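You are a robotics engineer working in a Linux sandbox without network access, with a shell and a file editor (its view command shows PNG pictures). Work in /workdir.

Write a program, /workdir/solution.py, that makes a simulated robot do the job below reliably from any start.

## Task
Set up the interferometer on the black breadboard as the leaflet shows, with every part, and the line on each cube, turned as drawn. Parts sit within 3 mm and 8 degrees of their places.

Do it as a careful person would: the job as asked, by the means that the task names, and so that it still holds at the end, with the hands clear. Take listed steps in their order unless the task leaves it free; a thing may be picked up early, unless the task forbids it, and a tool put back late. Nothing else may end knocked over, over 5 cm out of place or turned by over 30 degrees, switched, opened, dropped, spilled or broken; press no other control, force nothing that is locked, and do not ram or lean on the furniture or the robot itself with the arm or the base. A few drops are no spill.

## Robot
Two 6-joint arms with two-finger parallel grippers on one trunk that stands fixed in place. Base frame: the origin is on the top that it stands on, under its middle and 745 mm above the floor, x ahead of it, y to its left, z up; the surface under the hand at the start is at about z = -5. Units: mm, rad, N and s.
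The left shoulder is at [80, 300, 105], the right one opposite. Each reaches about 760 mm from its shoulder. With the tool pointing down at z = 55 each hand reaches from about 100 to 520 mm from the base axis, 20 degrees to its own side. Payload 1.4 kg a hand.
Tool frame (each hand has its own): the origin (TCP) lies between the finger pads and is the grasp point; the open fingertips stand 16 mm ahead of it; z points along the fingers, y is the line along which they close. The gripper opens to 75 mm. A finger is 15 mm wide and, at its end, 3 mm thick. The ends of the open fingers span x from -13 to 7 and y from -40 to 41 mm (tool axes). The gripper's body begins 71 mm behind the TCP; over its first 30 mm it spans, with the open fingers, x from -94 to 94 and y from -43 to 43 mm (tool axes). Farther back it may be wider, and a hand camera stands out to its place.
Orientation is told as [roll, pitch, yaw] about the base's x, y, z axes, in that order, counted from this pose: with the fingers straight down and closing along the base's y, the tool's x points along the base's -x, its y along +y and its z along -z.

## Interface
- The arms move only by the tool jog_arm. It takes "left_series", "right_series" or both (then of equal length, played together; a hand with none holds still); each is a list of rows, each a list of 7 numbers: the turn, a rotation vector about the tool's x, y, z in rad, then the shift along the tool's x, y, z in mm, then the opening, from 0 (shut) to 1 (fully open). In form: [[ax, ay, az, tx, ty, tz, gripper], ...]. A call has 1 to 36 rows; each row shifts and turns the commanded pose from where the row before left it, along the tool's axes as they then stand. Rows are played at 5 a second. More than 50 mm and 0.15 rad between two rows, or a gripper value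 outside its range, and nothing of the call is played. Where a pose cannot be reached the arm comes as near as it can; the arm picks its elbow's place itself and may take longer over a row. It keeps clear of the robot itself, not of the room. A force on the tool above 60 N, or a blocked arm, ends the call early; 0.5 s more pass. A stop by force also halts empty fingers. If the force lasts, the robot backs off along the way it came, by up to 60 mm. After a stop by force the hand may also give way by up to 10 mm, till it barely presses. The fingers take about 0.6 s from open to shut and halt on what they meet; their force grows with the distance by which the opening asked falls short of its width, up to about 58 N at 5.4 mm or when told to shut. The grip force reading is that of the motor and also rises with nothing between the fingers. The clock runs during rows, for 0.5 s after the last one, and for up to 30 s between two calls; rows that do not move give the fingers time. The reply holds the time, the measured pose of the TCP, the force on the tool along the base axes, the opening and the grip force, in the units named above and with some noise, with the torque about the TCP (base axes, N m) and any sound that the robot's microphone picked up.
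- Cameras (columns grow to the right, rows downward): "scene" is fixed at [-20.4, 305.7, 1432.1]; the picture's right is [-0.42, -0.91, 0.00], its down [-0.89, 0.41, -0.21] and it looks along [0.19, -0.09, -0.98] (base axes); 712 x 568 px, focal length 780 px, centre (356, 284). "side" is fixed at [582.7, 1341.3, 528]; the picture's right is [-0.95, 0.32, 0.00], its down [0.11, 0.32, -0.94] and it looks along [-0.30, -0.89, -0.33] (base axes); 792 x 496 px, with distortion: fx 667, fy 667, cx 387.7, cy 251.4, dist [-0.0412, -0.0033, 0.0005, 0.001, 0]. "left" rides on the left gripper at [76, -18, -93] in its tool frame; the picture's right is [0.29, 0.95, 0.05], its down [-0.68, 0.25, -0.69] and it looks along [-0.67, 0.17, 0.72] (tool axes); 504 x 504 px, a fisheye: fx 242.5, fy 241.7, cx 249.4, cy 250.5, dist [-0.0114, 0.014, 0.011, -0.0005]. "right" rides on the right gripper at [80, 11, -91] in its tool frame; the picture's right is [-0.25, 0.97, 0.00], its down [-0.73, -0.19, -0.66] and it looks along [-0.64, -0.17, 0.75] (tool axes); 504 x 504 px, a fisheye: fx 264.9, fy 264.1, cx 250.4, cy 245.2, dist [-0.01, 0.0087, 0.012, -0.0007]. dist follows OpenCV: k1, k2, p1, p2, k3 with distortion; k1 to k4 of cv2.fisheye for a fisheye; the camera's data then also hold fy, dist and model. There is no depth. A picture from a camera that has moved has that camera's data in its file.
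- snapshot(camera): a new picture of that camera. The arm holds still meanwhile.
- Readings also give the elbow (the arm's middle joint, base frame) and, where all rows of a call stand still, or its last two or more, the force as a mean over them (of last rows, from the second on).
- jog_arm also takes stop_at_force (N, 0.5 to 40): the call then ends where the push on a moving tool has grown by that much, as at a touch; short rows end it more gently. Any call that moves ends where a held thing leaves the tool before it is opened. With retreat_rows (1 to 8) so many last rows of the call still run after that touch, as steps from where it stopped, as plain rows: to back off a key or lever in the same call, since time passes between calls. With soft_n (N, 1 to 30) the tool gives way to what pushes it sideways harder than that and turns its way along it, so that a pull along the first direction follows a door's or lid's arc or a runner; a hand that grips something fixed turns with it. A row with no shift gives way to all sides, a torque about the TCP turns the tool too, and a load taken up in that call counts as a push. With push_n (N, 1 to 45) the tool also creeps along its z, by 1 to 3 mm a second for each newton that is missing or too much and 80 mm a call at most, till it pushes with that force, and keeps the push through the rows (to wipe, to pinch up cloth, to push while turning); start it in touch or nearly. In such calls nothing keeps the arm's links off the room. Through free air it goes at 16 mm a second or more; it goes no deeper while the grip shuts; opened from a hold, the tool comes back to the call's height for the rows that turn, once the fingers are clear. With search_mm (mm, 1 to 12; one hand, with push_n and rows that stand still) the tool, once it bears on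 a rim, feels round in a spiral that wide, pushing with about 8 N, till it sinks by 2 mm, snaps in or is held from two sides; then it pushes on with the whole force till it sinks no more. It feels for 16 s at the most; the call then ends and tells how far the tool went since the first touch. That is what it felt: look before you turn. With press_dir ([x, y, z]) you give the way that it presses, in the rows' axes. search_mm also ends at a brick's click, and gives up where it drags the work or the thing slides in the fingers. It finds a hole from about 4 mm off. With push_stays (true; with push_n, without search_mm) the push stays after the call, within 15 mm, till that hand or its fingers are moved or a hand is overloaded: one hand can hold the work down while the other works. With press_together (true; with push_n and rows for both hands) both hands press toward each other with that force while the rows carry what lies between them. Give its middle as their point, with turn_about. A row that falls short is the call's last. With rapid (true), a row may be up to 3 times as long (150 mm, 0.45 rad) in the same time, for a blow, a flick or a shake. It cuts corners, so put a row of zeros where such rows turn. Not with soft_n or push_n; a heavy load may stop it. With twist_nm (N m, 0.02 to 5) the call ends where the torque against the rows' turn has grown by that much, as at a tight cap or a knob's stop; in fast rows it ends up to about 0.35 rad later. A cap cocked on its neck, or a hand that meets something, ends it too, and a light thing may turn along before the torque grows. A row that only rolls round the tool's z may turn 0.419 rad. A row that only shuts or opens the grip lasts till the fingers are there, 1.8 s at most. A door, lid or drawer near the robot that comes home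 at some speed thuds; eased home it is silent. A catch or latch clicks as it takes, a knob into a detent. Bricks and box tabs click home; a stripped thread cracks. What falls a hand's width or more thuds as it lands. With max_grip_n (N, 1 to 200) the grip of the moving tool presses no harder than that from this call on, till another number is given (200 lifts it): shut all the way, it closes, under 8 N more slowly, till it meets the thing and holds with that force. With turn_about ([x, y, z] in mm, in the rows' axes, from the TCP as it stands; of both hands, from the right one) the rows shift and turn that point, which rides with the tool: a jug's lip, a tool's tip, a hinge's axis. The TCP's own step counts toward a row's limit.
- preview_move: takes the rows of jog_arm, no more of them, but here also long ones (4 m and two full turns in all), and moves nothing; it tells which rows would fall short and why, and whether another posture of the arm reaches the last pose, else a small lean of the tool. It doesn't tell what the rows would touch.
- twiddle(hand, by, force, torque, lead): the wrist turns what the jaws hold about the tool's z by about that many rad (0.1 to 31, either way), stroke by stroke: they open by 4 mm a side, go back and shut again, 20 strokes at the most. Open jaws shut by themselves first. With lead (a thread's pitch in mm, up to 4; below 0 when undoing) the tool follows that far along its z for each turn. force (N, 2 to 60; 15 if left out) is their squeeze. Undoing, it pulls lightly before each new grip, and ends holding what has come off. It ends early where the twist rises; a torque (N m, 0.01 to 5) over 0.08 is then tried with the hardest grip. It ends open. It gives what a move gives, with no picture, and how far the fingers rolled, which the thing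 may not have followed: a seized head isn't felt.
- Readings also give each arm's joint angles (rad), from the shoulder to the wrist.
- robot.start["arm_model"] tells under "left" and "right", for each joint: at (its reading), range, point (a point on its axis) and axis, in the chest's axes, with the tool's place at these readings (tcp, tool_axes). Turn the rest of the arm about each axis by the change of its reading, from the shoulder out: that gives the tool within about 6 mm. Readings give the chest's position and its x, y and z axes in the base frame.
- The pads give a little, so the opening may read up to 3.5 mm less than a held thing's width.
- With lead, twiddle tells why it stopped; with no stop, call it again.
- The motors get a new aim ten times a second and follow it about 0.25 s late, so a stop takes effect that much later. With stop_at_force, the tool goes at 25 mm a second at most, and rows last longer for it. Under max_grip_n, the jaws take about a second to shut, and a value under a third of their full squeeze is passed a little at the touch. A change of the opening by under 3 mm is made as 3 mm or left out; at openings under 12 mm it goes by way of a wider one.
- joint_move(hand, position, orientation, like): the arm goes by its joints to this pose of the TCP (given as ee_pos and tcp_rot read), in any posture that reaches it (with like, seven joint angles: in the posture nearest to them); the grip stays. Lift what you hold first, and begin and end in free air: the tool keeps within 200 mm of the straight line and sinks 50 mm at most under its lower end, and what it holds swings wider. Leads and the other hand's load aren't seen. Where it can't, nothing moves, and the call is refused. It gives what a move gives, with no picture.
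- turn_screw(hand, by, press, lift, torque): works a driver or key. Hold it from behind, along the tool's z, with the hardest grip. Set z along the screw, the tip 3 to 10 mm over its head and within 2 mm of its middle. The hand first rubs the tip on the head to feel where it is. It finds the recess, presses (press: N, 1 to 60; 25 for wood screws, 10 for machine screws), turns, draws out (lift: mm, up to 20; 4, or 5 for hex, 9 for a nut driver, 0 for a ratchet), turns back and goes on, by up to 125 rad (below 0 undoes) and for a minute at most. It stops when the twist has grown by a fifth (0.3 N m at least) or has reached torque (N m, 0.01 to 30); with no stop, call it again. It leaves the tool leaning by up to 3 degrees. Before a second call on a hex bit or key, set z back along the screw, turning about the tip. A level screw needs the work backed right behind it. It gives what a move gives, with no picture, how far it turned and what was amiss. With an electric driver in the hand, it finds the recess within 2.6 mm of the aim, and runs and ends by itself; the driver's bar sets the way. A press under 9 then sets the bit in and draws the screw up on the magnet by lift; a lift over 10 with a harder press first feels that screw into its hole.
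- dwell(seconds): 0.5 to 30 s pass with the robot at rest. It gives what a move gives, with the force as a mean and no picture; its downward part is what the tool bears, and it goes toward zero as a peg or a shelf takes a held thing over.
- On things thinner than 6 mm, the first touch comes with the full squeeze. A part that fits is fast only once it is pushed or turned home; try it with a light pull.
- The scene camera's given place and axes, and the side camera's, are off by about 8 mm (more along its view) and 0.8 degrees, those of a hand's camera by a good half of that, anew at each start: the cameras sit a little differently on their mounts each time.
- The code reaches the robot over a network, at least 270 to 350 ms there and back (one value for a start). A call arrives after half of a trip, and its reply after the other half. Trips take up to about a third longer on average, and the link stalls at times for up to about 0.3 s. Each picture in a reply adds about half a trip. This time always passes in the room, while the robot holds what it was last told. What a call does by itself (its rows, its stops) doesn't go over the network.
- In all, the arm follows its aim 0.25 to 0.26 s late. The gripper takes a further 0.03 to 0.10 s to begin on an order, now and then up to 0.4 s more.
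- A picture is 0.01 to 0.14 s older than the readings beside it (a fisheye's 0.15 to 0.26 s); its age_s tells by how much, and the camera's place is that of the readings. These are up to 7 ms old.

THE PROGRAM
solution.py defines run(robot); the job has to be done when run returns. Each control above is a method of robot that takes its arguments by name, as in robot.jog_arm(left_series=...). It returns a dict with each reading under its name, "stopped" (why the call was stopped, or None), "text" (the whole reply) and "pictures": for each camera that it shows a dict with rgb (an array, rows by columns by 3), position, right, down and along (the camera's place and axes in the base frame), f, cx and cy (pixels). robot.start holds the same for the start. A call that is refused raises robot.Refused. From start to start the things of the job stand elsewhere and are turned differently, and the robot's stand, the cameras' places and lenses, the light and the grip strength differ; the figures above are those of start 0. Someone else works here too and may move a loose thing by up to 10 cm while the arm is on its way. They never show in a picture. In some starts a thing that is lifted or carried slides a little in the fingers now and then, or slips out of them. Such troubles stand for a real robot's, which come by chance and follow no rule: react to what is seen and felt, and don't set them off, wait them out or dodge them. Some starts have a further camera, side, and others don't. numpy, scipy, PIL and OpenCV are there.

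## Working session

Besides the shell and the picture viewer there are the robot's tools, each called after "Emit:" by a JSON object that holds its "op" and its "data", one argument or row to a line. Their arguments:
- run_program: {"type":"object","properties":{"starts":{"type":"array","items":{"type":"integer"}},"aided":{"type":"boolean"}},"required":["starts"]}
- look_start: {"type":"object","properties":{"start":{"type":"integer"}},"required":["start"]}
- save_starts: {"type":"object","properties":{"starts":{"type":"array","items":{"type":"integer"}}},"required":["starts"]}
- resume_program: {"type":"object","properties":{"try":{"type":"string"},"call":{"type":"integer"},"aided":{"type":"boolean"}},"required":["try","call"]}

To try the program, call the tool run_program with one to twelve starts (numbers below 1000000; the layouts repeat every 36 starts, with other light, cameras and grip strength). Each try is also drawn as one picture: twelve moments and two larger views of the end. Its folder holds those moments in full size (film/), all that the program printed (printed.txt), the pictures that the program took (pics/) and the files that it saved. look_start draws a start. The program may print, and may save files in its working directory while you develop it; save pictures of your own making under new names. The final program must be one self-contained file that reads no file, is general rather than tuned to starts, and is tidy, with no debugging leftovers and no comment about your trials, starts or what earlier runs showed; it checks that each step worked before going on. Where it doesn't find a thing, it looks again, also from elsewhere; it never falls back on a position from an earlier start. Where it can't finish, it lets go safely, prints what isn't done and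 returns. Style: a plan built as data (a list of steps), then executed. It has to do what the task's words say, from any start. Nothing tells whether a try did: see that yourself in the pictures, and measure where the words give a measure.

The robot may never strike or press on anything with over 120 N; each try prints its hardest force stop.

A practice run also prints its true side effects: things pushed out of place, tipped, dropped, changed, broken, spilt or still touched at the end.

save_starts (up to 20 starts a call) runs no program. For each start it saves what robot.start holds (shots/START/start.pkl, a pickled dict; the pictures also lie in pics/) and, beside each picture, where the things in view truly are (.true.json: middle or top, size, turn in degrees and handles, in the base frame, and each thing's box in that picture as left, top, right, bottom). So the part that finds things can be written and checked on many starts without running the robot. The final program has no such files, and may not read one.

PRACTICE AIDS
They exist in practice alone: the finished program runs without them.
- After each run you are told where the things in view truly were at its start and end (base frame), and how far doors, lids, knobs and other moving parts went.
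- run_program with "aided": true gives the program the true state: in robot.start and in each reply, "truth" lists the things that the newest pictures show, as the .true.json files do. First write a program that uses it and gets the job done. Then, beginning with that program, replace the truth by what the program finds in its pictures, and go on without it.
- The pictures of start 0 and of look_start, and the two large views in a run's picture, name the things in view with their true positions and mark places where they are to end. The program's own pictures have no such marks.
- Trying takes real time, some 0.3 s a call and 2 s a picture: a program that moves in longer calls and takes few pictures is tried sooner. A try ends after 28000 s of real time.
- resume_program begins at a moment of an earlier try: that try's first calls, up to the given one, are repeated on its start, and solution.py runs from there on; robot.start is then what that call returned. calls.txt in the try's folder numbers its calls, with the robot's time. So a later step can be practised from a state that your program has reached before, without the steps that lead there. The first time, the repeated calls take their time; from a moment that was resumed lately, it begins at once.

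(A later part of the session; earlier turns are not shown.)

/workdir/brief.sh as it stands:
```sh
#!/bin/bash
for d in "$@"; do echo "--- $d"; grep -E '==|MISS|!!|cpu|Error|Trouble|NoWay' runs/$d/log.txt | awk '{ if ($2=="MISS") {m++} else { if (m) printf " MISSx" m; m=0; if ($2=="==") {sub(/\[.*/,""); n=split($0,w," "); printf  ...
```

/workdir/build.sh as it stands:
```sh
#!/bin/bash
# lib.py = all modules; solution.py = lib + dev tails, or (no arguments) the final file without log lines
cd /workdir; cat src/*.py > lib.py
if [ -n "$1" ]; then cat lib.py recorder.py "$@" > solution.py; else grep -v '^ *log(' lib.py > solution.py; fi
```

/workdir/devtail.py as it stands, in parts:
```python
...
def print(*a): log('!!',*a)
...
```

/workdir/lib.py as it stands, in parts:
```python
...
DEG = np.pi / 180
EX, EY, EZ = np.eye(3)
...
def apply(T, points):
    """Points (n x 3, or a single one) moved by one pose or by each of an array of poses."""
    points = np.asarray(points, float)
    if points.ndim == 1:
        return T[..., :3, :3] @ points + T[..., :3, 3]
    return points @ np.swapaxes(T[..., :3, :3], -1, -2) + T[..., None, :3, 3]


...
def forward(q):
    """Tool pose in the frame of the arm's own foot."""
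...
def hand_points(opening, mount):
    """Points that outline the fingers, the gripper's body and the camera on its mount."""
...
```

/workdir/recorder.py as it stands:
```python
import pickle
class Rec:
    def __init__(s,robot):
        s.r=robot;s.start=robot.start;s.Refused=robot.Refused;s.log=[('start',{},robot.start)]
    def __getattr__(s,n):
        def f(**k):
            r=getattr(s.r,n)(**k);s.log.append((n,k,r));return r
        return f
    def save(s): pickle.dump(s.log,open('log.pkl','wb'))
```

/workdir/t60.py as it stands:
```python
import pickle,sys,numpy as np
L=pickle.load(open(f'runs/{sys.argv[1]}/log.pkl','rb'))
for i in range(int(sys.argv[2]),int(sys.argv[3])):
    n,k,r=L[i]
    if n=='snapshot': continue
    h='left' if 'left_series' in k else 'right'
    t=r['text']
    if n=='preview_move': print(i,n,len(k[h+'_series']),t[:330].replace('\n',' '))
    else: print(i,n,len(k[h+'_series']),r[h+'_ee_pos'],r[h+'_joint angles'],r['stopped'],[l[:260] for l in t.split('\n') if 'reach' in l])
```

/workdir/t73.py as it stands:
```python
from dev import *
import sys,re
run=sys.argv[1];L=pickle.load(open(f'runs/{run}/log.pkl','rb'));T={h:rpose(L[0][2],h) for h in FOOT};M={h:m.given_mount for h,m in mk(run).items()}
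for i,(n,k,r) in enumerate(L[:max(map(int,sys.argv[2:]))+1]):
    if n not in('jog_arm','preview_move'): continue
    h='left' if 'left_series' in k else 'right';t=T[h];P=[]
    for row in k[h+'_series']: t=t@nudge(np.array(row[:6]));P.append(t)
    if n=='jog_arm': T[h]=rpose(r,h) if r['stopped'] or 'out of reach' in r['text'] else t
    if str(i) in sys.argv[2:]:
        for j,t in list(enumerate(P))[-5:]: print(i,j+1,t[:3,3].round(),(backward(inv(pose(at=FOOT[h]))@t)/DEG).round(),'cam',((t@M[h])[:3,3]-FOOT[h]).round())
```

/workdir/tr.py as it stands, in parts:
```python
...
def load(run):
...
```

```bash
cd /workdir && cat > t78.py <<'E'
from dev import *
B,OK,mount=pickle.load(open('b/self.pkl','rb'))
q=B[:,1];T=forward(q);m=(T[:,2,3]+105>62)&(T[:,2,3]+105<125)&(np.abs(q[:,5])<55*DEG)
H=hand_points(75.5,mount)
for x in q[m][np.argsort(q[m][:,0])]:
    T=forward(x);P=apply(T,H[74:]);r=norm(P[:,:2],axis=1);k=r.argmin();c=(T@mount)[:3,3]
    print(np.round(x/DEG).astype(int),'tcp',round(norm(T[:2,3])),round(np.arctan2(T[1,3],T[0,3])/DEG),round(T[2,3]+105),'finger',round(r[k]),np.round(P[k]+105*EZ),'cam',round(norm(c[:2])),round(c[2]+105))
for x in ([-139,-21,47,80,7,26],[-101,-20,45,81,-4,-25]):
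    x=np.array(x)*DEG;T=forward(x);P=apply(T,H[74:]);r=norm(P[:,:2],axis=1);k=r.argmin();c=(T@mount)[:3,3]
    print('OURS',np.round(x/DEG).astype(int),'tcp',round(norm(T[:2,3])),round(np.arctan2(T[1,3],T[0,3])/DEG),round(T[2,3]+105),'finger',round(r[k]),np.round(P[k]+105*EZ),'cam',round(norm(c[:2])),round(c[2]+105))
D=pickle.load(open('runs/026_start52/dump.pkl','rb'));print(D['errors']['right'][[0,1,5,6,7,8,9,10]]/DEG,[T[:3,3] for k,T in D['parts'] if k=='mirror'])
E
python3 t78.py
```

```text
[-148  -19   46   67   18   -4] tcp 128 -125 67 finger 110 [-95. -54.  71.] cam 54 162
[-147   -1   42   81   15  -22] tcp 86 -128 72 finger 75 [-66. -35.  46.] cam 59 184
[-146  -14   41   84   15   21] tcp 98 -110 102 finger 56 [-42. -36. 130.] cam 91 219
[-146  -44   42   82    3   41] tcp 98 -124 123 finger 29 [-25. -14. 163.] cam 96 206
[-142  -23   40   85   10    9] tcp 86 -118 113 finger 61 [-48. -37.  94.] cam 50 220
[-141  -32   52   72    0   23] tcp 86 -129 65 finger 56 [-55.  -2. 118.] cam 64 158
[-139  -37   49   84   26   51] tcp 122 -82 120 finger 57 [ 29. -49. 160.] cam 131 235
[-136  -21   46   68    8    0] tcp 116 -125 66 finger 107 [-91. -56.  60.] cam 48 163
[-136  -45   55   59   10  -37] tcp 140 -135 69 finger 79 [-28. -74. 105.] cam 66 121
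[-135   -9   43   77   12   20] tcp 104 -107 75 finger 67 [-34. -57.  61.] cam 93 190
[-135  -13   41   83   10  -21] tcp 80 -124 90 finger 77 [ -1. -77.  89.] cam 41 199
[-132  -10   44   75   -5   16] tcp 92 -134 65 finger 82 [-78. -25.  59.] cam 65 171
[-132  -32   48   79   31   11] tcp 116 -79 110 finger 45 [-16. -42. 128.] cam 71 209
[-131  -35   44   85   19   24] tcp 98 -84 121 finger 28 [-12. -25. 156.] cam 84 225
[-131  -17   45   81   11  -41] tcp 80 -129 77 finger 55 [ -8. -54. 149.] cam 68 176
[-129  -19   41   81   21  -10] tcp 104 -99 101 finger 85 [-46. -72.  86.] cam 37 201
[-128  -44   46   78    4   24] tcp 92 -109 106 finger 44 [-42. -15. 145.] cam 68 186
[-127  -19   44   68   19  -11] tcp 134 -106 75 finger 123 [-80. -93.  77.] cam 53 164
[-127  -23   39   87   13   -3] tcp 80 -101 116 finger 62 [-38. -49.  93.] cam 28 222
[-125  -42   46   64    2  -25] tcp 146 -130 104 finger 93 [-20. -91. 138.] cam 56 159
[-123  -34   50   68    7  -46] tcp 122 -128 70 finger 60 [-20. -57. 118.] cam 84 146
[-122  -29   49   77   14  -43] tcp 80 -114 72 finger 46 [ 10. -45. 138.] cam 58 158
[-121  -33   49   56    0  -24] tcp 164 -127 75 finger 113 [ -27. -109.  112.] cam 73 138
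[-120  -30   43   64   27  -15] tcp 164 -97 107 finger 137 [  28. -134.  169.] cam 58 164
[-120  -26   45   81   -1   13] tcp 68 -114 89 finger 59 [-52. -27.  78.] cam 41 192
[-119  -21   40   86    4    4] tcp 74 -107 108 finger 63 [-49. -40.  93.] cam 35 217
[-118    0   42   80    4   24] tcp 86 -98 69 finger 51 [-27. -44.  66.] cam 101 183
[-118  -45   45   69   -4  -19] tcp 128 -130 114 finger 81 [ -7. -80. 146.] cam 38 171
[-118   -5   42   79    7  -14] tcp 86 -112 70 finger 81 [ 12. -81.  68.] cam 54 185
[-117   -4   40   85    8   35] tcp 98 -87 91 finger 54 [ -2. -54.  89.] cam 126 204
[-116   -8   39   84    3  -44] tcp 98 -128 86 finger 60 [-22. -56.  86.] cam 100 193
[-115  -30   46   77   15   23] tcp 104 -80 96 finger 47 [-22. -41. 135.] cam 81 199
[-115  -15   47   67   23   20] tcp 140 -81 68 finger 84 [-27. -79. 101.] cam 101 176
[-114  -13   45   79   -1   52] tcp 98 -96 68 finger 55 [-11. -53.  67.] cam 136 165
[-114  -35   40   79  -11   -1] tcp 104 -132 119 finger 86 [ -1. -86. 149.] cam 12 196
[-114  -33   42   75   13  -12] tcp 116 -100 107 finger 105 [ 36. -99. 167.] cam 24 185
[-113  -27   44   77   22   -6] tcp 110 -81 99 finger 86 [-37. -77. 106.] cam 35 190
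[-111  -30   48   77   14   13] tcp 92 -78 88 finger 53 [-31. -43. 120.] cam 59 189
[-111  -22   41   80   -1  -11] tcp 92 -119 96 finger 78 [ -2. -78.  82.] cam 31 199
[-111  -23   45   84   -1    8] tcp 62 -107 93 finger 58 [-50. -30.  82.] cam 32 200
[-110  -34   45   78   -4   36] tcp 92 -101 92 finger 45 [-34. -30. 147.] cam 85 179
[-110  -31   46   61   -1    2] tcp 152 -111 82 finger 137 [-100.  -93.  130.] cam 57 152
[-109  -36   44   83   21    4] tcp 92 -67 117 finger 50 [-27. -42. 141.] cam 47 210
[-109  -48   45   82   -8   29] tcp 74 -110 108 finger 45 [-45.  -5. 156.] cam 60 179
[-108  -28   47   68  -21   20] tcp 128 -129 81 finger 109 [-97. -50. 146.] cam 53 147
[-107  -13   38   85   16  -13] tcp 92 -85 106 finger 78 [-23. -75.  81.] cam 41 214
[-107  -13   43   71    8   11] tcp 122 -92 68 finger 100 [-38. -93.  60.] cam 77 173
[-105  -13   42   83   10   12] tcp 86 -79 93 finger 55 [-11. -53.  78.] cam 68 208
[-103  -16   42   69    9   27] tcp 140 -84 74 finger 94 [-31. -89. 122.] cam 110 177
[-103  -23   37   85    7   24] tcp 98 -80 118 finger 60 [-31. -52. 170.] cam 82 223
[-102  -20   41   85   16   21] tcp 98 -63 114 finger 50 [-12. -49. 155.] cam 84 227
[-101  -35   50   71  -10   18] tcp 98 -110 74 finger 83 [-70. -45. 132.] cam 42 152
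[-100  -24   51   69   17   51] tcp 134 -63 69 finger 66 [ 31. -58. 117.] cam 144 180
[-100  -18   40   81   11  -13] tcp 92 -87 95 finger 88 [-32. -82.  73.] cam 34 200
[-100    4   34   80   -4   -1] tcp 116 -106 72 finger 103 [   9. -102.   60.] cam 90 189
[-100  -20   43   76  -21   16] tcp 110 -126 89 finger 99 [-26. -96.  68.] cam 43 172
[-99 -34  45  59  -4  -8] tcp 164 -106 93 finger 132 [  25. -130.  130.] cam 59 152
[-99 -23  45  85 -10  31] tcp 62 -106 91 finger 52 [-44. -28. 126.] cam 66 184
[-99 -45  51  73 -13  45] tcp 98 -102 79 finger 41 [-30. -28. 126.] cam 87 144
[-97 -16  38  86 -14 -20] tcp 98 -131 115 finger 58 [-20. -55. 119.] cam 59 227
[-97 -21  42  81  -2 -40] tcp 98 -118 92 finger 50 [ -1. -50. 152.] cam 83 196
[-97  -1  41  78  -7 -50] tcp 122 -123 64 finger 78 [-44. -64.  65.] cam 138 178
[-96 -13  42  81 -10 -23] tcp 98 -125 90 finger 60 [-20. -56.  83.] cam 66 203
[-94 -34  42  72 -10   2] tcp 122 -106 106 finger 107 [  38. -100.  144.] cam 28 178
[-92 -28  43  70  17 -19] tcp 134 -77 94 finger 112 [ 68. -89. 156.] cam 44 169
[-91 -41  46  70 -16 -13] tcp 128 -117 109 finger 78 [ 13. -77. 134.] cam 39 174
[-91 -34  41  82  -7 -24] tcp 92 -114 115 finger 47 [ 19. -43. 161.] cam 46 207
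[-89 -28  46  73 -17  21] tcp 104 -108 82 finger 93 [-68. -63. 148.] cam 45 159
[-89  -7  41  75  -2   0] tcp 104 -93 65 finger 98 [ 34. -91.  51.] cam 61 176
[-88 -35  44  80  -8 -27] tcp 98 -114 107 finger 44 [ 13. -42. 150.] cam 55 198
[-86 -29  45  85  -3  10] tcp 56 -89 100 finger 58 [-39. -42.  90.] cam 29 202
[-86 -25  43  81  -2 -28] tcp 92 -102 96 finger 56 [ 26. -49. 152.] cam 56 197
[-85 -30  46  81 -13 -42] tcp 104 -125 102 finger 37 [-18. -32. 150.] cam 91 207
[-84 -34  49  80 -22 -44] tcp 116 -135 104 finger 45 [-37. -25. 145.] cam 99 210
[-84 -35  50  65 -12  19] tcp 122 -93 72 finger 97 [-54. -80. 127.] cam 51 140
[-84 -37  49  78 -21 -37] tcp 116 -130 104 finger 40 [-25. -32. 138.] cam 86 201
[-83 -23  44  82 -13  48] tcp 86 -87 86 finger 48 [-18. -44. 155.] cam 100 167
[-82 -17  46  57 -25   7] tcp 170 -105 62 finger 147 [  35. -143.   82.] cam 77 130
[-81 -29  48  76 -25  43] tcp 98 -106 77 finger 65 [-45. -47. 144.] cam 70 138
[-79  -6  40  73  -6  27] tcp 122 -78 64 finger 100 [-14. -99.  59.] cam 104 163
[-79 -44  44  80   1  24] tcp 86 -65 112 finger 47 [-24. -40. 155.] cam 62 190
[-77 -18  43  81  -3 -50] tcp 104 -100 86 finger 53 [  1. -53. 150.] cam 107 192
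[-76 -25  43  88 -19  23] tcp 68 -110 109 finger 58 [  9. -57.  80.] cam 34 196
[-75 -16  42  79   7 -14] tcp 92 -68 86 finger 88 [ 68. -57.  80.] cam 39 192
[-72 -17  41  80  10 -14] tcp 92 -61 90 finger 91 [  8. -90.  67.] cam 35 194
[-70 -10  42  84 -10 -41] tcp 98 -105 92 finger 53 [  6. -52. 157.] cam 103 209
[-70 -30  44  80   4   2] tcp 80 -61 95 finger 74 [ -2. -74.  78.] cam 24 193
[-70 -22  46  75  -2 -54] tcp 110 -91 72 finger 53 [  3. -53. 133.] cam 112 173
[-68  -7  41  84  -5 -51] tcp 98 -97 84 finger 54 [ -9. -53.  87.] cam 121 196
[-68 -30  48  59 -27  18] tcp 164 -91 83 finger 134 [ -44. -126.  144.] cam 69 130
[-67 -17  45  78  -8 -39] tcp 104 -96 80 finger 54 [ 17. -51. 138.] cam 91 190
[-66  -2  39  78   6 -17] tcp 104 -63 68 finger 93 [ 73. -57.  65.] cam 70 182
[-65 -16  45  77  -6 -36] tcp 98 -92 74 finger 53 [ 24. -47. 134.] cam 84 185
[-63 -41  52  69 -13 -45] tcp 128 -96 88 finger 51 [ -3. -51. 120.] cam 97 174
[-63 -33  48  68 -15 -19] tcp 128 -89 87 finger 75 [ 43. -62. 118.] cam 52 167
[-61 -32  48  52  -1  -1] tcp 182 -62 82 finger 157 [123. -98. 123.] cam 75 136
[-60 -21  44  70 -12 -22] tcp 128 -83 78 finger 82 [ 50. -65. 121.] cam 68 176
[-59 -28  46  62 -15   8] tcp 152 -73 81 finger 138 [ -12. -137.  142.] cam 59 148
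[-53 -19  45  60 -23   7] tcp 164 -75 70 finger 143 [  99. -103.   92.] cam 72 140
[-50 -31  49  68 -18 -18] tcp 128 -80 85 finger 73 [ 49. -53. 115.] cam 54 168
[-46 -18  41  84 -10 -26] tcp 98 -76 104 finger 56 [ 42. -37. 149.] cam 67 215
[-39 -18  48  70 -16 -53] tcp 140 -73 70 finger 76 [ 24. -72. 123.] cam 131 180
[-37 -21  46  80 -15 -43] tcp 110 -78 94 finger 48 [ 17. -45. 148.] cam 101 206
[-36 -40  54  76 -21  43] tcp 74 -62 65 finger 47 [-16. -44. 127.] cam 62 128
[-31 -37  56  61 -27 -22] tcp 140 -71 73 finger 68 [ 46. -51.  89.] cam 66 147
[-31 -15  46  73 -10 -47] tcp 122 -61 68 finger 65 [ 41. -50. 126.] cam 115 178
[-30 -24  39  80 -26   6] tcp 122 -65 122 finger 91 [ 81. -42. 135.] cam 32 200
[-29 -30  53  63 -28 -20] tcp 146 -68 78 finger 78 [ 56. -54.  96.] cam 67 158
OURS [-139  -21   47   80    7   26] tcp 79 -109 81 finger 41 [-28. -29.  85.] cam 81 191
OURS [-101  -20   45   81   -4  -25] tcp 79 -123 86 finger 46 [ -6. -45.  75.] cam 51 195
[-0.28 -0.51  3.64 -0.28 -1.75 -3.35 -1.62  2.34] [array([296.18, -39.91,  21.2 ]), array([  20.18, -390.23,    5.92])]
```

```bash
cd /workdir && grep '== mirror' runs/026_start52/log.txt runs/025_start52/log.txt; grep '== ' runs/026_start52/log.txt | head -30; cat runs/026_start52/printed.txt | cut -c1-600
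```

```text
runs/026_start52/log.txt:392 == mirror right 2.15 35.41 -24.00 78.12 [443.2 -297.9 5.7]
runs/026_start52/log.txt:415 == mirror right 9.57 35.41 12.00 78.64 [22.2 -392.3 5.7]
runs/026_start52/log.txt:420 == mirror right 21.06 27.54 12.00 76.70 [22.2 -392.3 5.7]
runs/026_start52/log.txt:425 == mirror right 9.57 35.41 12.00 78.64 [22.2 -392.3 5.7]
runs/026_start52/log.txt:430 == mirror right 21.06 27.54 12.00 76.70 [22.2 -392.3 5.7]
runs/026_start52/log.txt:467 == mirror right 9.84 35.41 12.00 78.64 [22.3 -390.3 7.1]
runs/026_start52/log.txt:472 == mirror right 20.06 27.54 12.00 76.70 [22.3 -390.3 7.1]
runs/025_start52/log.txt:465 == mirror right 2.20 35.40 -24.00 78.10 [442.7 -297.8 5.7]
157 == plate holder right 2.55 14.75 -24.00 60.42 [179.2 52.9 5.7]
180 == platform left 4.05 34.42 -12.00 58.02 [130.4 110.2 5.7]
205 == platform right 5.80 34.42 -36.00 57.68 [411.9 -110.2 5.7]
231 == trap left 7.09 31.47 -0.00 76.84 [245.2 259.6 5.7]
254 == trap right 1.45 31.47 -24.00 70.67 [218.5 89.0 21.5]
276 == screen left 4.47 3.93 -24.00 72.64 [356.5 183.0 9.6]
302 == screen right 0.48 3.93 -24.00 72.64 [214.3 26.8 21.3]
325 == lens right 1.90 9.83 -24.00 76.57 [437.8 -244.7 5.7]
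364 == laser left 2.02 25.57 -24.00 76.15 [425.1 -19.7 5.7]
392 == mirror right 2.15 35.41 -24.00 78.12 [443.2 -297.9 5.7]
415 == mirror right 9.57 35.41 12.00 78.64 [22.2 -392.3 5.7]
420 == mirror right 21.06 27.54 12.00 76.70 [22.2 -392.3 5.7]
425 == mirror right 9.57 35.41 12.00 78.64 [22.2 -392.3 5.7]
430 == mirror right 21.06 27.54 12.00 76.70 [22.2 -392.3 5.7]
467 == mirror right 9.84 35.41 12.00 78.64 [22.3 -390.3 7.1]
472 == mirror right 20.06 27.54 12.00 76.70 [22.3 -390.3 7.1]
484 == cube right 6.59 24.59 -6.00 25.66 [123.4 -141.1 5.7]
505 == plate right 5.52 5.90 -18.00 44.00 [229.9 -412.2 10.2]
524 == cube right 9.69 24.59 -0.00 25.70 [467.3 -135.7 5.2]
559 !! Not done: the mirror at (100, -75). 559 cpu 164.07 MB 706.51
```

View /workdir/runs/026_start52/film.png

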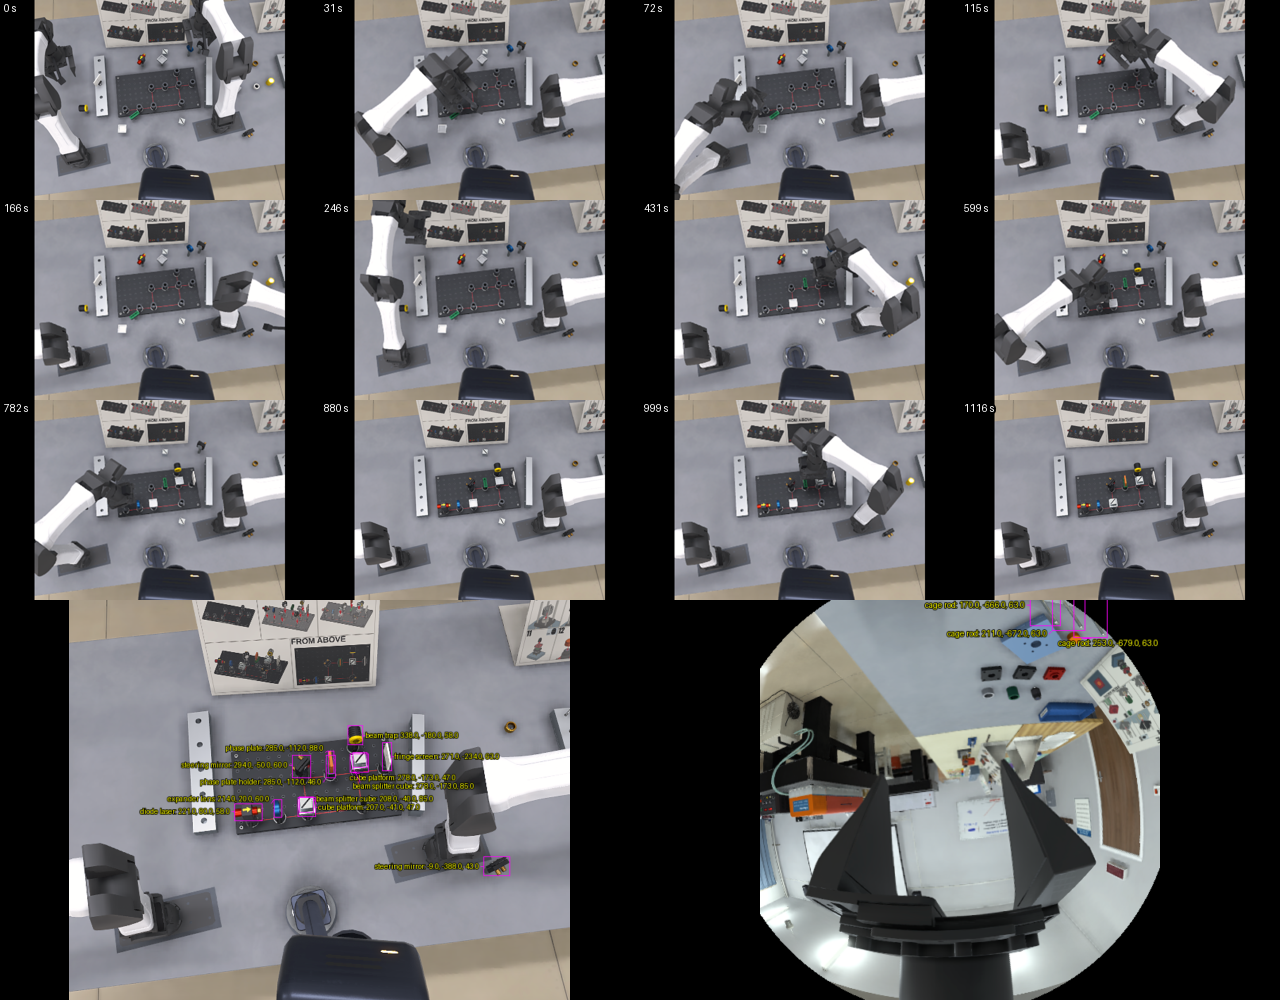

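```bash
cd /workdir
./build.sh devtail.py
```

```text
(no output)
```

Emit:
{"op": "run_program", "data": {
  "starts": [88,56,57,59]
}}

```text
start 88: the program ran to its end; ended at 1566 s after 828 calls; force stops 0; side effects: none; picture: runs/029_start88/film.png
truly, at the start (base frame, mm): diode laser middle [424.0, -38.0, 42.0], turned -43.0 degrees; expander lens middle [423.0, -264.0, 43.0], turned 28.0 degrees; cube platform middle [135.0, 108.0, 31.0], turned 76.0 degrees; cube platform middle [405.0, -128.0, 31.0], turned -58.0 degrees; steering mirror middle [-9.0, -388.0, 43.0], turned 103.0 degrees; steering mirror middle [428.0, -320.0, 43.0], turned -139.0 degrees; phase plate holder middle [180.0, 48.0, 30.0], turned -66.0 degrees; fringe screen middle [365.0, 169.0, 50.0], turned -43.0 degrees; beam trap middle [258.0, 250.0, 41.0], turned -12.0 degrees; beam splitter cube middle [114.0, -144.0, 12.0], turned 149.0 degrees; beam splitter cube middle [459.0, -156.0, 12.0], turned 160.0 degrees; phase plate middle [202.0, -418.0, 27.0], turned 125.0 degrees; post stand middle [365.0, 169.0, 14.0], turned -96.0 degrees; post stand middle [259.0, -308.0, 24.0], turned 73.0 degrees; phase plate stand middle [202.0, -418.0, 8.0], turned -55.0 degrees; leaflet middle [614.0, -98.0, 126.0], turned -100.0 degrees
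truly, at the end (base frame, mm): diode laser middle [221.0, 80.0, 58.0], turned -99.0 degrees; expander lens middle [214.0, 20.0, 60.0], turned -7.0 degrees; cube platform middle [207.0, -41.0, 47.0], turned -8.0 degrees; cube platform middle [278.0, -173.0, 47.0], turned -97.0 degrees; steering mirror middle [-9.0, -388.0, 43.0], turned 103.0 degrees; steering mirror middle [295.0, -49.0, 60.0], turned -51.0 degrees; phase plate holder middle [285.0, -112.0, 46.0], turned 175.0 degrees; fringe screen middle [270.0, -234.0, 63.0], turned 173.0 degrees; beam trap middle [338.0, -180.0, 58.0], turned -95.0 degrees; beam splitter cube middle [277.0, -172.0, 85.0], turned 84.0 degrees; beam splitter cube middle [207.0, -41.0, 85.0], turned 82.0 degrees; phase plate middle [286.0, -113.0, 88.0], turned 175.0 degrees; cage rod middle [170.0, -666.0, 63.0], turned -98.0 degrees; cage rod middle [211.0, -672.0, 63.0], turned -98.0 degrees; lamp puck middle [197.0, -585.0, 16.0], turned -79.0 degrees; cage rod middle [253.0, -679.0, 63.0], turned -98.0 degrees
828 !! Not done: the mirror at (100, -75). 828 cpu 193.01 MB 755.30

start 56: the program ran to its end; ended at 1254 s after 591 calls; force stops 0; side effects: none; picture: runs/029_start56/film.png
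truly, at the start (base frame, mm): diode laser middle [434.0, 137.0, 41.0], turned -119.0 degrees; expander lens middle [219.0, 366.0, 43.0], turned -158.0 degrees; cube platform middle [216.0, -165.0, 31.0], turned 41.0 degrees; cube platform middle [451.0, -18.0, 31.0], turned 179.0 degrees; steering mirror middle [357.0, -459.0, 43.0], turned 63.0 degrees; steering mirror middle [342.0, -195.0, 43.0], turned -18.0 degrees; phase plate holder middle [204.0, 119.0, 29.0], turned 19.0 degrees; fringe screen middle [330.0, 270.0, 50.0], turned -24.0 degrees; beam trap middle [166.0, -37.0, 41.0], turned 34.0 degrees; beam splitter cube middle [157.0, -164.0, 12.0], turned -3.0 degrees; beam splitter cube middle [346.0, -314.0, 12.0], turned -155.0 degrees; phase plate middle [425.0, -366.0, 27.0], turned 76.0 degrees; post stand middle [330.0, 270.0, 13.0], turned -77.0 degrees; post stand middle [341.0, -256.0, 13.0], turned -89.0 degrees; phase plate stand middle [425.0, -366.0, 7.0], turned -104.0 degrees; objective cell middle [476.0, -469.0, 8.0], turned -114.0 degrees
truly, at the end (base frame, mm): diode laser middle [246.0, 139.0, 58.0], turned -89.0 degrees; expander lens middle [247.0, 79.0, 59.0], turned -179.0 degrees; cube platform middle [249.0, 17.0, 47.0], turned 91.0 degrees; cube platform middle [338.0, -104.0, 47.0], turned -178.0 degrees; steering mirror middle [250.0, -108.0, 59.0], turned 135.0 degrees; steering mirror middle [337.0, 21.0, 59.0], turned -44.0 degrees; phase plate holder middle [337.0, -43.0, 46.0], turned 2.0 degrees; fringe screen middle [339.0, -166.0, 62.0], turned -178.0 degrees; beam trap middle [398.0, -103.0, 57.0], turned -88.0 degrees; beam splitter cube middle [338.0, -104.0, 85.0], turned 93.0 degrees; beam splitter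 cube middle [248.0, 17.0, 85.0], turned -88.0 degrees; phase plate middle [337.0, -43.0, 88.0], turned 2.0 degrees; cage rod middle [259.0, -614.0, 70.0], turned -106.0 degrees; cage rod middle [304.0, -627.0, 70.0], turned -106.0 degrees; lamp puck middle [250.0, -525.0, 15.0], turned -121.0 degrees; cage rod middle [349.0, -640.0, 70.0], turned -106.0 degrees
591 !! All parts are seated as drawn. 591 cpu 156.17 MB 768.42

start 57: the program ran to its end; ended at 1440 s after 674 calls; force stops 0; side effects: none; picture: runs/029_start57/film.png
truly, at the start (base frame, mm): diode laser middle [248.0, 342.0, 39.0], turned 98.0 degrees; expander lens middle [149.0, 202.0, 40.0], turned -62.0 degrees; cube platform middle [304.0, -170.0, 28.0], turned 112.0 degrees; cube platform middle [72.0, 101.0, 28.0], turned 155.0 degrees; steering mirror middle [334.0, -285.0, 40.0], turned 179.0 degrees; steering mirror middle [273.0, -257.0, 40.0], turned -160.0 degrees; phase plate holder middle [229.0, 536.0, 27.0], turned 145.0 degrees; fringe screen middle [264.0, 428.0, 47.0], turned 100.0 degrees; beam trap middle [382.0, 93.0, 39.0], turned -117.0 degrees; beam splitter cube middle [86.0, -15.0, 11.0], turned -178.0 degrees; beam splitter cube middle [354.0, -177.0, 11.0], turned -172.0 degrees; phase plate middle [391.0, 253.0, 25.0], turned 177.0 degrees; objective cell middle [417.0, -304.0, 8.0], turned -96.0 degrees; phase plate stand middle [391.0, 253.0, 6.0], turned -3.0 degrees; target cell middle [342.0, -368.0, 8.0], turned -78.0 degrees; cage rod middle [333.0, -440.0, 63.0], turned -95.0 degrees
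truly, at the end (base frame, mm): diode laser middle [191.0, 291.0, 55.0], turned -86.0 degrees; expander lens middle [195.0, 232.0, 56.0], turned 3.0 degrees; cube platform middle [289.0, 60.0, 44.0], turned -173.0 degrees; cube platform middle [199.0, 173.0, 44.0], turned -177.0 degrees; steering mirror middle [283.0, 181.0, 56.0], turned -41.0 degrees; steering mirror middle [205.0, 53.0, 56.0], turned 138.0 degrees; phase plate holder middle [285.0, 119.0, 43.0], turned 4.0 degrees; fringe screen middle [293.0, 1.0, 59.0], turned 3.0 degrees; beam trap middle [347.0, 64.0, 54.0], turned -85.0 degrees; beam splitter cube middle [199.0, 173.0, 81.0], turned -86.0 degrees; beam splitter cube middle [288.0, 60.0, 81.0], turned 97.0 degrees; phase plate middle [286.0, 119.0, 83.0], turned -176.0 degrees; cage rod middle [204.0, -430.0, 63.0], turned -95.0 degrees; cage rod middle [247.0, -434.0, 63.0], turned -95.0 degrees; cage rod middle [290.0, -437.0, 63.0], turned -95.0 degrees; cage base middle [275.0, -620.0, 10.0], turned -105.0 degrees
674 !! All parts are seated as drawn. 674 cpu 281.88 MB 1008.32

start 59: the program ran to its end; ended at 1196 s after 600 calls; force stops 0; side effects: none; picture: runs/029_start59/film.png
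truly, at the start (base frame, mm): diode laser middle [463.0, 78.0, 45.0], turned 92.0 degrees; expander lens middle [249.0, 538.0, 46.0], turned -125.0 degrees; cube platform middle [423.0, 258.0, 33.0], turned 63.0 degrees; cube platform middle [254.0, -136.0, 33.0], turned -110.0 degrees; steering mirror middle [453.0, 341.0, 46.0], turned 66.0 degrees; steering mirror middle [516.0, 464.0, 46.0], turned -3.0 degrees; phase plate holder middle [465.0, -160.0, 32.0], turned -84.0 degrees; fringe screen middle [316.0, 444.0, 54.0], turned 74.0 degrees; beam trap middle [171.0, -124.0, 45.0], turned 175.0 degrees; beam splitter cube middle [328.0, -228.0, 13.0], turned -59.0 degrees; beam splitter cube middle [285.0, -187.0, 13.0], turned -5.0 degrees; phase plate middle [365.0, -171.0, 29.0], turned -101.0 degrees; objective cell middle [417.0, -292.0, 9.0], turned -78.0 degrees; cage rod middle [385.0, -398.0, 67.0], turned -88.0 degrees; cage rod middle [429.0, -397.0, 67.0], turned -88.0 degrees; target cell middle [363.0, -269.0, 9.0], turned -145.0 degrees
truly, at the end (base frame, mm): diode laser middle [198.0, 339.0, 63.0], turned -88.0 degrees; expander lens middle [200.0, 274.0, 64.0], turned -179.0 degrees; cube platform middle [203.0, 208.0, 51.0], turned 91.0 degrees; cube platform middle [301.0, 78.0, 51.0], turned -89.0 degrees; steering mirror middle [206.0, 72.0, 64.0], turned 138.0 degrees; steering mirror middle [298.0, 213.0, 64.0], turned -45.0 degrees; phase plate holder middle [299.0, 144.0, 50.0], turned -178.0 degrees; fringe screen middle [304.0, 11.0, 67.0], turned 2.0 degrees; beam trap middle [367.0, 80.0, 62.0], turned -88.0 degrees; beam splitter cube middle [301.0, 78.0, 92.0], turned 90.0 degrees; beam splitter cube middle [203.0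, 207.0, 92.0], turned 91.0 degrees; phase plate middle [300.0, 144.0, 95.0], turned -178.0 degrees; cage plate middle [194.0, -712.0, 5.0], turned -32.0 degrees; cage base middle [266.0, -591.0, 11.0], turned -74.0 degrees; cage rod middle [296.0, -401.0, 67.0], turned -88.0 degrees; cage rod middle [340.0, -400.0, 67.0], turned -88.0 degrees
600 !! All parts are seated as drawn. 600 cpu 168.14 MB 777.36
```

```bash
cd /workdir && ./brief.sh $(cd runs; ls -d 029_*)
```

```text
--- 029_start56
 | 157 mirror r 2.05/-24 | 183 plate-h r 2.88/-30 | 206 platform l 1.95/-36 MISSx1 | 239 platform r 5.18/-36 | 267 trap r 3.88/6 MISSx2 | 301 screen l 4.62/-24 MISSx3 | 357 screen r 0.44/-24 | 381 lens l 1.60/-6 | 403 laser l 2.04/-12 | 429 mirror r 1.15/-30 | 457 plate r 5.79/-24 | 479 cube r 5.76/-30 | 502 cube r 17.66/0
513 !! Setback: the cube has slipped out of the fingers.
 | 555 cube r 8.15/-6
591 !! All parts are seated as drawn.
591 cpu 156.17 MB 768.42
--- 029_start57
 | 166 trap r 3.70/-30 | 192 lens l 2.38/6 | 214 laser l 5.43/-6 MISSx2 | 251 platform l 1.66/-12 | 271 platform l 2.59/-30 | 291 plate-h l 3.27/-30 MISSx1 | 320 screen l 1.64/-24 | 344 mirror r 1.43/-12 MISSx2 | 384 mirror r 4.37/-30 MISSx2 | 425 plate l 5.16/-24 | 449 cube r 12.88/-12
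457 !! Setback: the cube isn't where it was expected.
 | 575 cube l 12.27/-36 | 592 cube l 5.94/0
594 !! Setback: the left arm was stopped: out of reach.
 | 612 cube l 5.60/0 | 631 cube r 12.74/-42
674 !! All parts are seated as drawn.
674 cpu 281.88 MB 1008.32
--- 029_start59
 | 166 platform l 2.01/-18 | 188 platform l 3.75/-24 | 211 plate-h r 4.80/-36 MISSx1 | 253 trap r 2.71/-30 | 276 screen l 0.87/-30 | 303 lens l 1.42/-6 | 323 laser l 3.89/-12 | 349 mirror l 1.69/-6 MISSx10 | 445 mirror l 2.69/-18 | 467 plate r 5.88/-36 | 492 cube r 19.93/-12 | 513 cube r 25.72/-24 | 531 cube l 5.70/-6 MISSx1
600 !! All parts are seated as drawn.
600 cpu 168.14 MB 777.36
--- 029_start88
 | 166 plate-h r 2.77/-30 | 192 platform l 1.22/-24 | 214 platform r 3.93/-12 MISSx2 | 253 trap r 5.38/-42 | 277 screen l 4.55/-18 | 300 screen r 0.48/-24 | 324 lens r 1.87/-30 | 345 lens l 0.99/-24 | 365 laser l 1.01/-30 MISSx4 | 414 mirror r 2.06/-24 MISSx21 | 596 mirror r 0.57/-24 MISSx1 | 628 mirror r 9.29/12 | 633 mirror r 18.34/6 | 638 mirror r 26.68/24
643 !! Setback: no hand can get at the part.
 | 643 mirror r 9.29/12 | 648 mirror r 18.34/6 | 653 mirror r 26.68/24
658 !! Setback: no hand can get at the part.
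 | 688 mirror r 9.46/12 | 695 mirror r 19.38/6 | 700 mirror r 26.53/24
708 !! Setback: no hand can get at the part.
 | 729 cube r 6.36/-6 | 740 cube r 6.65/-6 | 748 cube r 7.42/0 | 769 plate r 5.31/-18 | 787 cube r 9.75/0
828 !! Not done: the mirror at (100, -75).
828 cpu 193.01 MB 755.30
```

```bash
cd /workdir; python3 t60.py 029_start88 628 644 | cut -c1-250; python3 t73.py 029_start88 629 634 639; grep '== mirror' runs/029_start88/log.txt | head -4;  awk '$1>=414 && $1<=500' runs/029_start88/log.txt
```

```text
629 preview_move 19 right hand would fall short: row 17, 18, 19 (row 17: the arm would meet the robot's body; short by 5.0 mm and 0.052 rad; no clear posture reaches the last pose from here)
630 preview_move 35 right hand would fall short: row 17, 18, 19, 20, 21, 22, 23, 24, 25, 26, 27, 28, 29, 30, 31, 32, 33, 34, 35 (row 17: the arm would meet the robot's body; short by 9.0 mm and 0.122 rad; no clear posture reaches the last pose from h
631 preview_move 19 right hand would fall short: row 18, 19 (row 18: the arm would meet the robot's body; short by 24.0 mm and 0.122 rad; no clear posture reaches the last pose from here)
632 preview_move 20 right hand would fall short: row 6, 7, 8, 9, 10, 11, 12, 13, 14, 15, 16, 17, 18, 19, 20 (row 6: the arm would meet the robot's body; short by 4.0 mm and 0.052 rad; no clear posture reaches the last pose from here)
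633 preview_move 20 right hand would fall short: row 19, 20 (row 19: the arm would meet the robot's body; short by 19.0 mm and 0.07 rad; no clear posture reaches the last pose from here)
634 preview_move 26 right hand would fall short: row 23, 24, 25, 26 (row 23: the arm would meet the robot's body; short by 11.0 mm and 0.052 rad; no clear posture reaches the last pose from here)
635 preview_move 29 right hand would fall short: row 14, 15, 16, 17, 18, 19, 20, 21, 22, 23, 24, 25, 26, 27, 28, 29 (row 14: the arm would meet the robot's body; short by 11.0 mm and 0.07 rad; no clear posture reaches the last pose from here)
636 preview_move 29 right hand would fall short: row 26, 27, 28, 29 (row 26: the arm would meet the robot's body; short by 5.0 mm and 0.017 rad; no clear posture reaches the last pose from here)
637 preview_move 33 right hand would fall short: row 10, 11, 12, 13, 14, 15, 16, 17, 18, 19, 20, 21, 22, 23, 24, 25, 26, 27, 28, 29, 30, 31, 32, 33 (row 10: the arm would meet the robot's body; short by 10.0 mm and 0.07 rad; no clear posture reaches 
638 preview_move 35 right hand would fall short: row 33, 34, 35 (row 33: the arm would meet the robot's body; short by 26.0 mm and 0.035 rad; no clear posture reaches the last pose from here)
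639 preview_move 23 right hand would fall short: row 21, 22, 23 (row 21: the arm would meet the robot's body; short by 7.0 mm and 0.035 rad; no clear posture reaches the last pose from here)
640 preview_move 24 right hand would fall short: row 11, 12, 13, 14, 15, 16, 17, 18, 19, 20, 21, 22, 23, 24 (row 11: the arm would meet the robot's body; short by 7.0 mm and 0.052 rad; no clear posture reaches the last pose from here)
641 preview_move 25 right hand would fall short: row 24, 25 (row 24: the arm would meet the robot's body; short by 10.0 mm and 0.017 rad; no clear posture reaches the last pose from here)
642 preview_move 30 right hand would fall short: row 9, 10, 11, 12, 13, 14, 15, 16, 17, 18, 19, 20, 21, 22, 23, 24, 25, 26, 27, 28, 29, 30 (row 9: the arm would meet the robot's body; short by 9.0 mm and 0.087 rad; no clear posture reaches the last p
643 preview_move 31 right hand would fall short: row 30, 31 (row 30: the arm would meet the robot's body; short by 8.0 mm and 0.017 rad; no clear posture reaches the last pose from here)
629 15 [  58. -420.  156.] [-107.  -31.   29.   85.    5.   23.] cam [ 51. -55. 140.]
629 16 [  42. -402.  142.] [-119.  -34.   34.   85.    6.   24.] cam [ 48. -54. 128.]
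629 17 [  34. -384.  128.] [-131.  -37.   39.   85.    6.   26.] cam [ 46. -55. 117.]
629 18 [  31. -378.  103.] [-137.  -34.   45.   82.    7.   26.] cam [ 38. -62.  99.]
629 19 [  34. -375.   84.] [-138.  -21.   46.   81.    7.   25.] cam [ 23. -75.  91.]
634 22 [  36. -395.  135.] [-91. -32.  35.  85.  -1. -26.] cam [-44. -17. 121.]
634 23 [  23. -375.  123.] [-100.  -35.   39.   85.   -1.  -28.] cam [-48.   2. 111.]
634 24 [  21. -370.  103.] [-102.  -36.   44.   82.   -1.  -28.] cam [-48.   7.  92.]
634 25 [  21. -369.   90.] [-102.  -36.   47.   79.   -1.  -28.] cam [-48.   7.  79.]
634 26 [  22. -366.   79.] [-102.  -26.   47.   79.   -1.  -28.] cam [-51.  -7.  80.]
639 19 [  49. -401.  143.] [-76. -37.  35.  83.  -9. -14.] cam [-26. -11. 118.]
639 20 [  32. -385.  136.] [-84. -40.  38.  84.  -9. -15.] cam [-32.   5. 113.]
639 21 [  22. -374.  131.] [-89. -42.  40.  85. -10. -16.] cam [-34.  16. 109.]
639 22 [  18. -367.  129.] [-91. -43.  41.  85. -10. -16.] cam [-34.  21. 107.]
639 23 [  20. -367.   84.] [-96.  -8.  43.  83.  -6. -21.] cam [-44. -44.  99.]
414 == mirror right 2.06 35.46 -24.00 78.23 [445.4 -298.3 2.9]
596 == mirror right 0.57 35.46 -24.00 72.75 [202.3 -156.8 18.6]
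628 == mirror right 9.29 35.46 12.00 78.74 [19.8 -394.0 2.9]
633 == mirror right 18.34 27.58 6.00 76.85 [19.8 -394.0 2.9]
414 look 1.48 [0.0 0.0 -2.9 -0.3 -0.1 0.0]
414 == mirror right 2.06 35.46 -24.00 78.23 [445.4 -298.3 2.9]
419 look 2.58 [0.0 0.0 -0.3 0.8 -1.0 -0.3]
420 down [-0.2 0.3 -0.1 -0.2 -0.4 -1.3]
421 closed -0.36 [-0.1 0.1 0.1 -0.8 -0.3 -0.7]
423 held [4.5 4.9] [-0.3 0.0 0.0 -0.4 -0.1 0.4] [0.6 -0.1 -0.2]
423 berth 0.00 33.49
426 held [5.3 5.5] [-0.4 -0.0 0.2 0.0 -0.1 0.1] [-0.3 0.3 -0.1]
433 over [0.1 0.3 1.8] [-0.7 0.5 0.1]
434 lower 26.49 [0.4 1.0 32.3]
434 MISS
437 held [5.6 5.7] [0.1 -0.0 -0.1 0.1 0.1 0.3] [0.1 -0.1 -0.3]
439 over [0.2 0.2 3.8] [-0.2 0.2 0.2]
440 lower 26.49 [0.1 -0.0 33.3]
440 MISS
443 held [5.3 5.4] [-0.0 -0.0 -0.0 -0.1 -0.0 -0.2] [-0.0 0.0 0.2]
446 over [-0.2 0.2 0.4] [0.0 0.2 -0.1]
447 lower 26.49 [-0.4 -0.0 33.0]
447 MISS
450 held [5.4 5.4] [0.1 -0.0 -0.0 -0.3 0.1 -0.7] [0.1 -0.1 0.7]
453 over [-0.3 0.4 2.2] [-0.1 0.2 0.1]
454 lower 26.49 [-0.1 0.4 34.3]
454 MISS
457 held [5.3 5.5] [-0.0 0.0 -0.1 0.3 -0.1 0.7] [0.0 -0.0 -0.7]
463 over [-0.4 -0.3 1.2] [-0.2 -0.2 0.2]
464 lower 26.49 [-0.2 -0.0 33.3]
464 MISS
467 held [5.5 5.5] [-0.0 -0.0 -0.0 -0.0 0.0 -0.0] [-0.0 0.0 0.0]
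469 over [0.1 -0.4 1.3] [-0.0 0.1 -0.3]
470 lower 26.49 [0.7 0.3 32.4]
470 MISS
473 held [5.5 5.5] [0.0 0.0 -0.0 -0.0 -0.0 -0.0] [0.0 -0.0 0.0]
478 over [0.4 -0.3 1.2] [-0.2 0.2 -0.2]
479 lower 26.49 [0.3 -0.1 33.5]
479 MISS
482 held [5.6 5.6] [-0.0 -0.0 -0.1 -0.0 -0.0 -0.0] [0.0 0.0 0.1]
488 over [0.5 0.5 3.0] [-0.1 -0.1 0.1]
489 lower 26.49 [0.5 0.4 33.0]
489 MISS
492 held [5.4 5.5] [0.0 -0.0 -0.1 0.1 -0.0 0.2] [0.1 -0.1 -0.2]
496 over [0.3 -0.3 2.3] [0.2 0.3 -0.3]
497 lower 26.49 [0.5 0.6 32.4]
497 MISS
500 held [5.6 5.7] [0.1 -0.0 -0.2 -0.1 0.1 -0.1] [0.1 -0.1 0.2]
```

```bash
cd /workdir && python3 - <<'E'
from dev import *
np.set_printoptions(precision=2,suppress=True,linewidth=200)
for r in ('026_start52','029_start88'):
    D=pickle.load(open(f'runs/{r}/dump.pkl','rb'))
    for h in ('left','right'): e=D['errors'][h];print(r,h,e[[0,1,5,6,7,8,9,10]]/DEG,e[2:5],e[11:14]/DEG,e[14:],D['size'])
E
awk '$1>500 && $1<=628' runs/029_start88/log.txt | grep -v -E 'over|MISS'; cat vw.py; python3 vw.py 029_start88:426,437,450,500,580,607
```

```text
026_start52 left [-0.43 -0.32  2.32 -0.14 -1.15  4.43  1.8  -3.84] [ 0.13  1.27 -0.63] [0.12 0.51 0.23] [ 1.33  4.95 -6.92] 0.9834940074978524
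026_start52 right [-0.28 -0.51  3.64 -0.28 -1.75 -3.35 -1.62  2.34] [-0.12 -1.3   0.62] [-0.03  0.26  0.31] [-0.5   1.16  3.58] 0.9834940074978524
029_start88 left [-0.36 -0.27  2.41 -0.18 -0.7   3.95  1.81 -3.77] [ 0.12  1.8  -0.63] [ 0.13  0.11 -0.  ] [ 0.35 -1.78 -6.9 ] 0.984975565221678
029_start88 right [-0.17 -0.54  3.64 -0.15 -1.25 -3.92 -1.51  2.67] [-0.12 -1.73  0.63] [0.04 0.3  0.36] [0.93 3.13 1.18] 0.984975565221678
504 lower 26.49 [0.2 -0.4 33.4]
507 held [5.7 5.8] [-0.1 0.0 0.0 0.1 -0.1 0.2] [-0.1 0.1 -0.2]
510 lower 26.49 [0.5 0.2 33.2]
513 held [5.6 5.6] [-0.0 -0.0 0.2 -0.1 -0.0 -0.2] [-0.1 0.1 0.2]
516 lower 26.49 [-0.1 -0.2 33.1]
519 held [5.5 5.6] [0.0 0.0 -0.0 0.1 -0.0 0.2] [0.1 -0.1 -0.2]
524 lower 26.49 [-0.1 0.3 33.3]
527 held [5.8 5.7] [-0.0 0.0 0.0 -0.1 -0.0 -0.1] [-0.0 0.0 0.2]
530 lower 26.49 [-0.1 -0.0 33.5]
533 held [5.7 5.7] [-0.0 0.0 0.0 0.0 -0.0 0.1] [0.0 0.0 -0.1]
537 lower 26.49 [0.5 0.2 33.5]
540 held [5.8 5.8] [0.1 -0.0 -0.0 -0.1 0.1 -0.1] [0.0 -0.0 0.1]
543 lower 26.49 [0.2 0.7 32.9]
545 berth 3.00 33.49
548 held [4.4 4.5] [0.2 0.0 0.0 -0.0 -0.0 -0.1] [0.1 -0.2 0.1]
554 lower 26.49 [-0.2 0.3 33.6]
557 held [4.6 4.6] [0.1 0.0 0.0 0.0 -0.0 0.0] [0.0 -0.1 -0.0]
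560 lower 26.49 [0.8 1.3 33.4]
563 held [4.4 4.4] [0.1 0.0 0.1 -0.0 0.0 -0.1] [0.0 -0.0 0.1]
567 lower 26.49 [0.5 0.3 32.8]
570 held [4.6 4.6] [0.1 -0.0 0.1 0.0 -0.0 0.0] [0.0 -0.1 -0.0]
574 lower 26.49 [1.4 -0.5 33.5]
577 held [4.3 4.3] [-0.0 0.0 0.1 0.1 -0.0 0.2] [-0.0 0.1 -0.2]
582 lower 26.49 [0.1 -0.2 33.3]
585 held [4.2 4.2] [0.0 0.0 0.1 -0.1 -0.0 -0.2] [0.0 -0.0 0.2]
590 lower 26.49 [0.5 -0.7 26.4]
591 lower 18.49 [0.2 -0.2 18.1]
592 lower -3.00 [0.3 0.0 -0.2]
596 look 1.79 [0.0 0.0 0.3 0.6 -0.3 -0.0]
596 == mirror right 0.57 35.46 -24.00 72.75 [202.3 -156.8 18.6]
599 look 1.76 [0.0 0.0 0.1 0.1 0.0 0.1]
600 down [-0.3 -0.5 0.3 -1.0 0.5 -1.5]
603 closed -0.46 [-0.4 -1.0 0.3 0.0 0.0 0.4]
605 held [3.9 4.5] [-1.4 0.0 0.4 0.7 -0.1 -1.0] [-1.7 1.1 0.7]
605 berth 0.00 33.49
608 held [4.3 4.7] [0.4 0.0 -0.2 -0.4 0.2 -0.9] [0.3 -0.3 1.0]
613 lower 26.49 [0.5 0.1 34.3]
616 held [4.6 4.6] [0.1 -0.0 -0.2 0.0 0.1 0.1] [0.1 -0.1 -0.1]
622 lower 26.49 [0.7 0.7 26.6]
623 lower 18.49 [0.2 0.2 19.9]
624 lower -3.00 [0.2 0.7 1.4]
628 look 1.83 [0.0 0.0 0.6 0.3 -0.2 0.0]
628 == mirror right 9.29 35.46 12.00 78.74 [19.8 -394.0 2.9]
from tr import *
import sys
def crops(run,idx,n=300,w=110):
    L=pickle.load(open(f'runs/{run}/log.pkl','rb'));D=pickle.load(open(f'runs/{run}/dump.pkl','rb'));ims=[]
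    for d in D['dump']:
        if d['i'] in idx:
            j,T,cov=d['views'][0];p=list(L[j][2]['pictures'].values())[0];v=View(p,T,cov)
            t=[(t['yaw'],t['tilt']) for t in L[j][2].get('truth',[]) if NAME.get(t['name'])==d['kind']]
            ims.append(overlay(v,KINDS[d['kind']].shape,d['size'],d['fit'],n,w,f"{j} {t}"))
    return ims
if __name__=='__main__':
    ims=[]
    for a in sys.argv[1:]:
        r,i=a.split(':');ims+=crops(r,[int(x) for x in i.split(',')],330)
    cam.sheet(ims,4)
```

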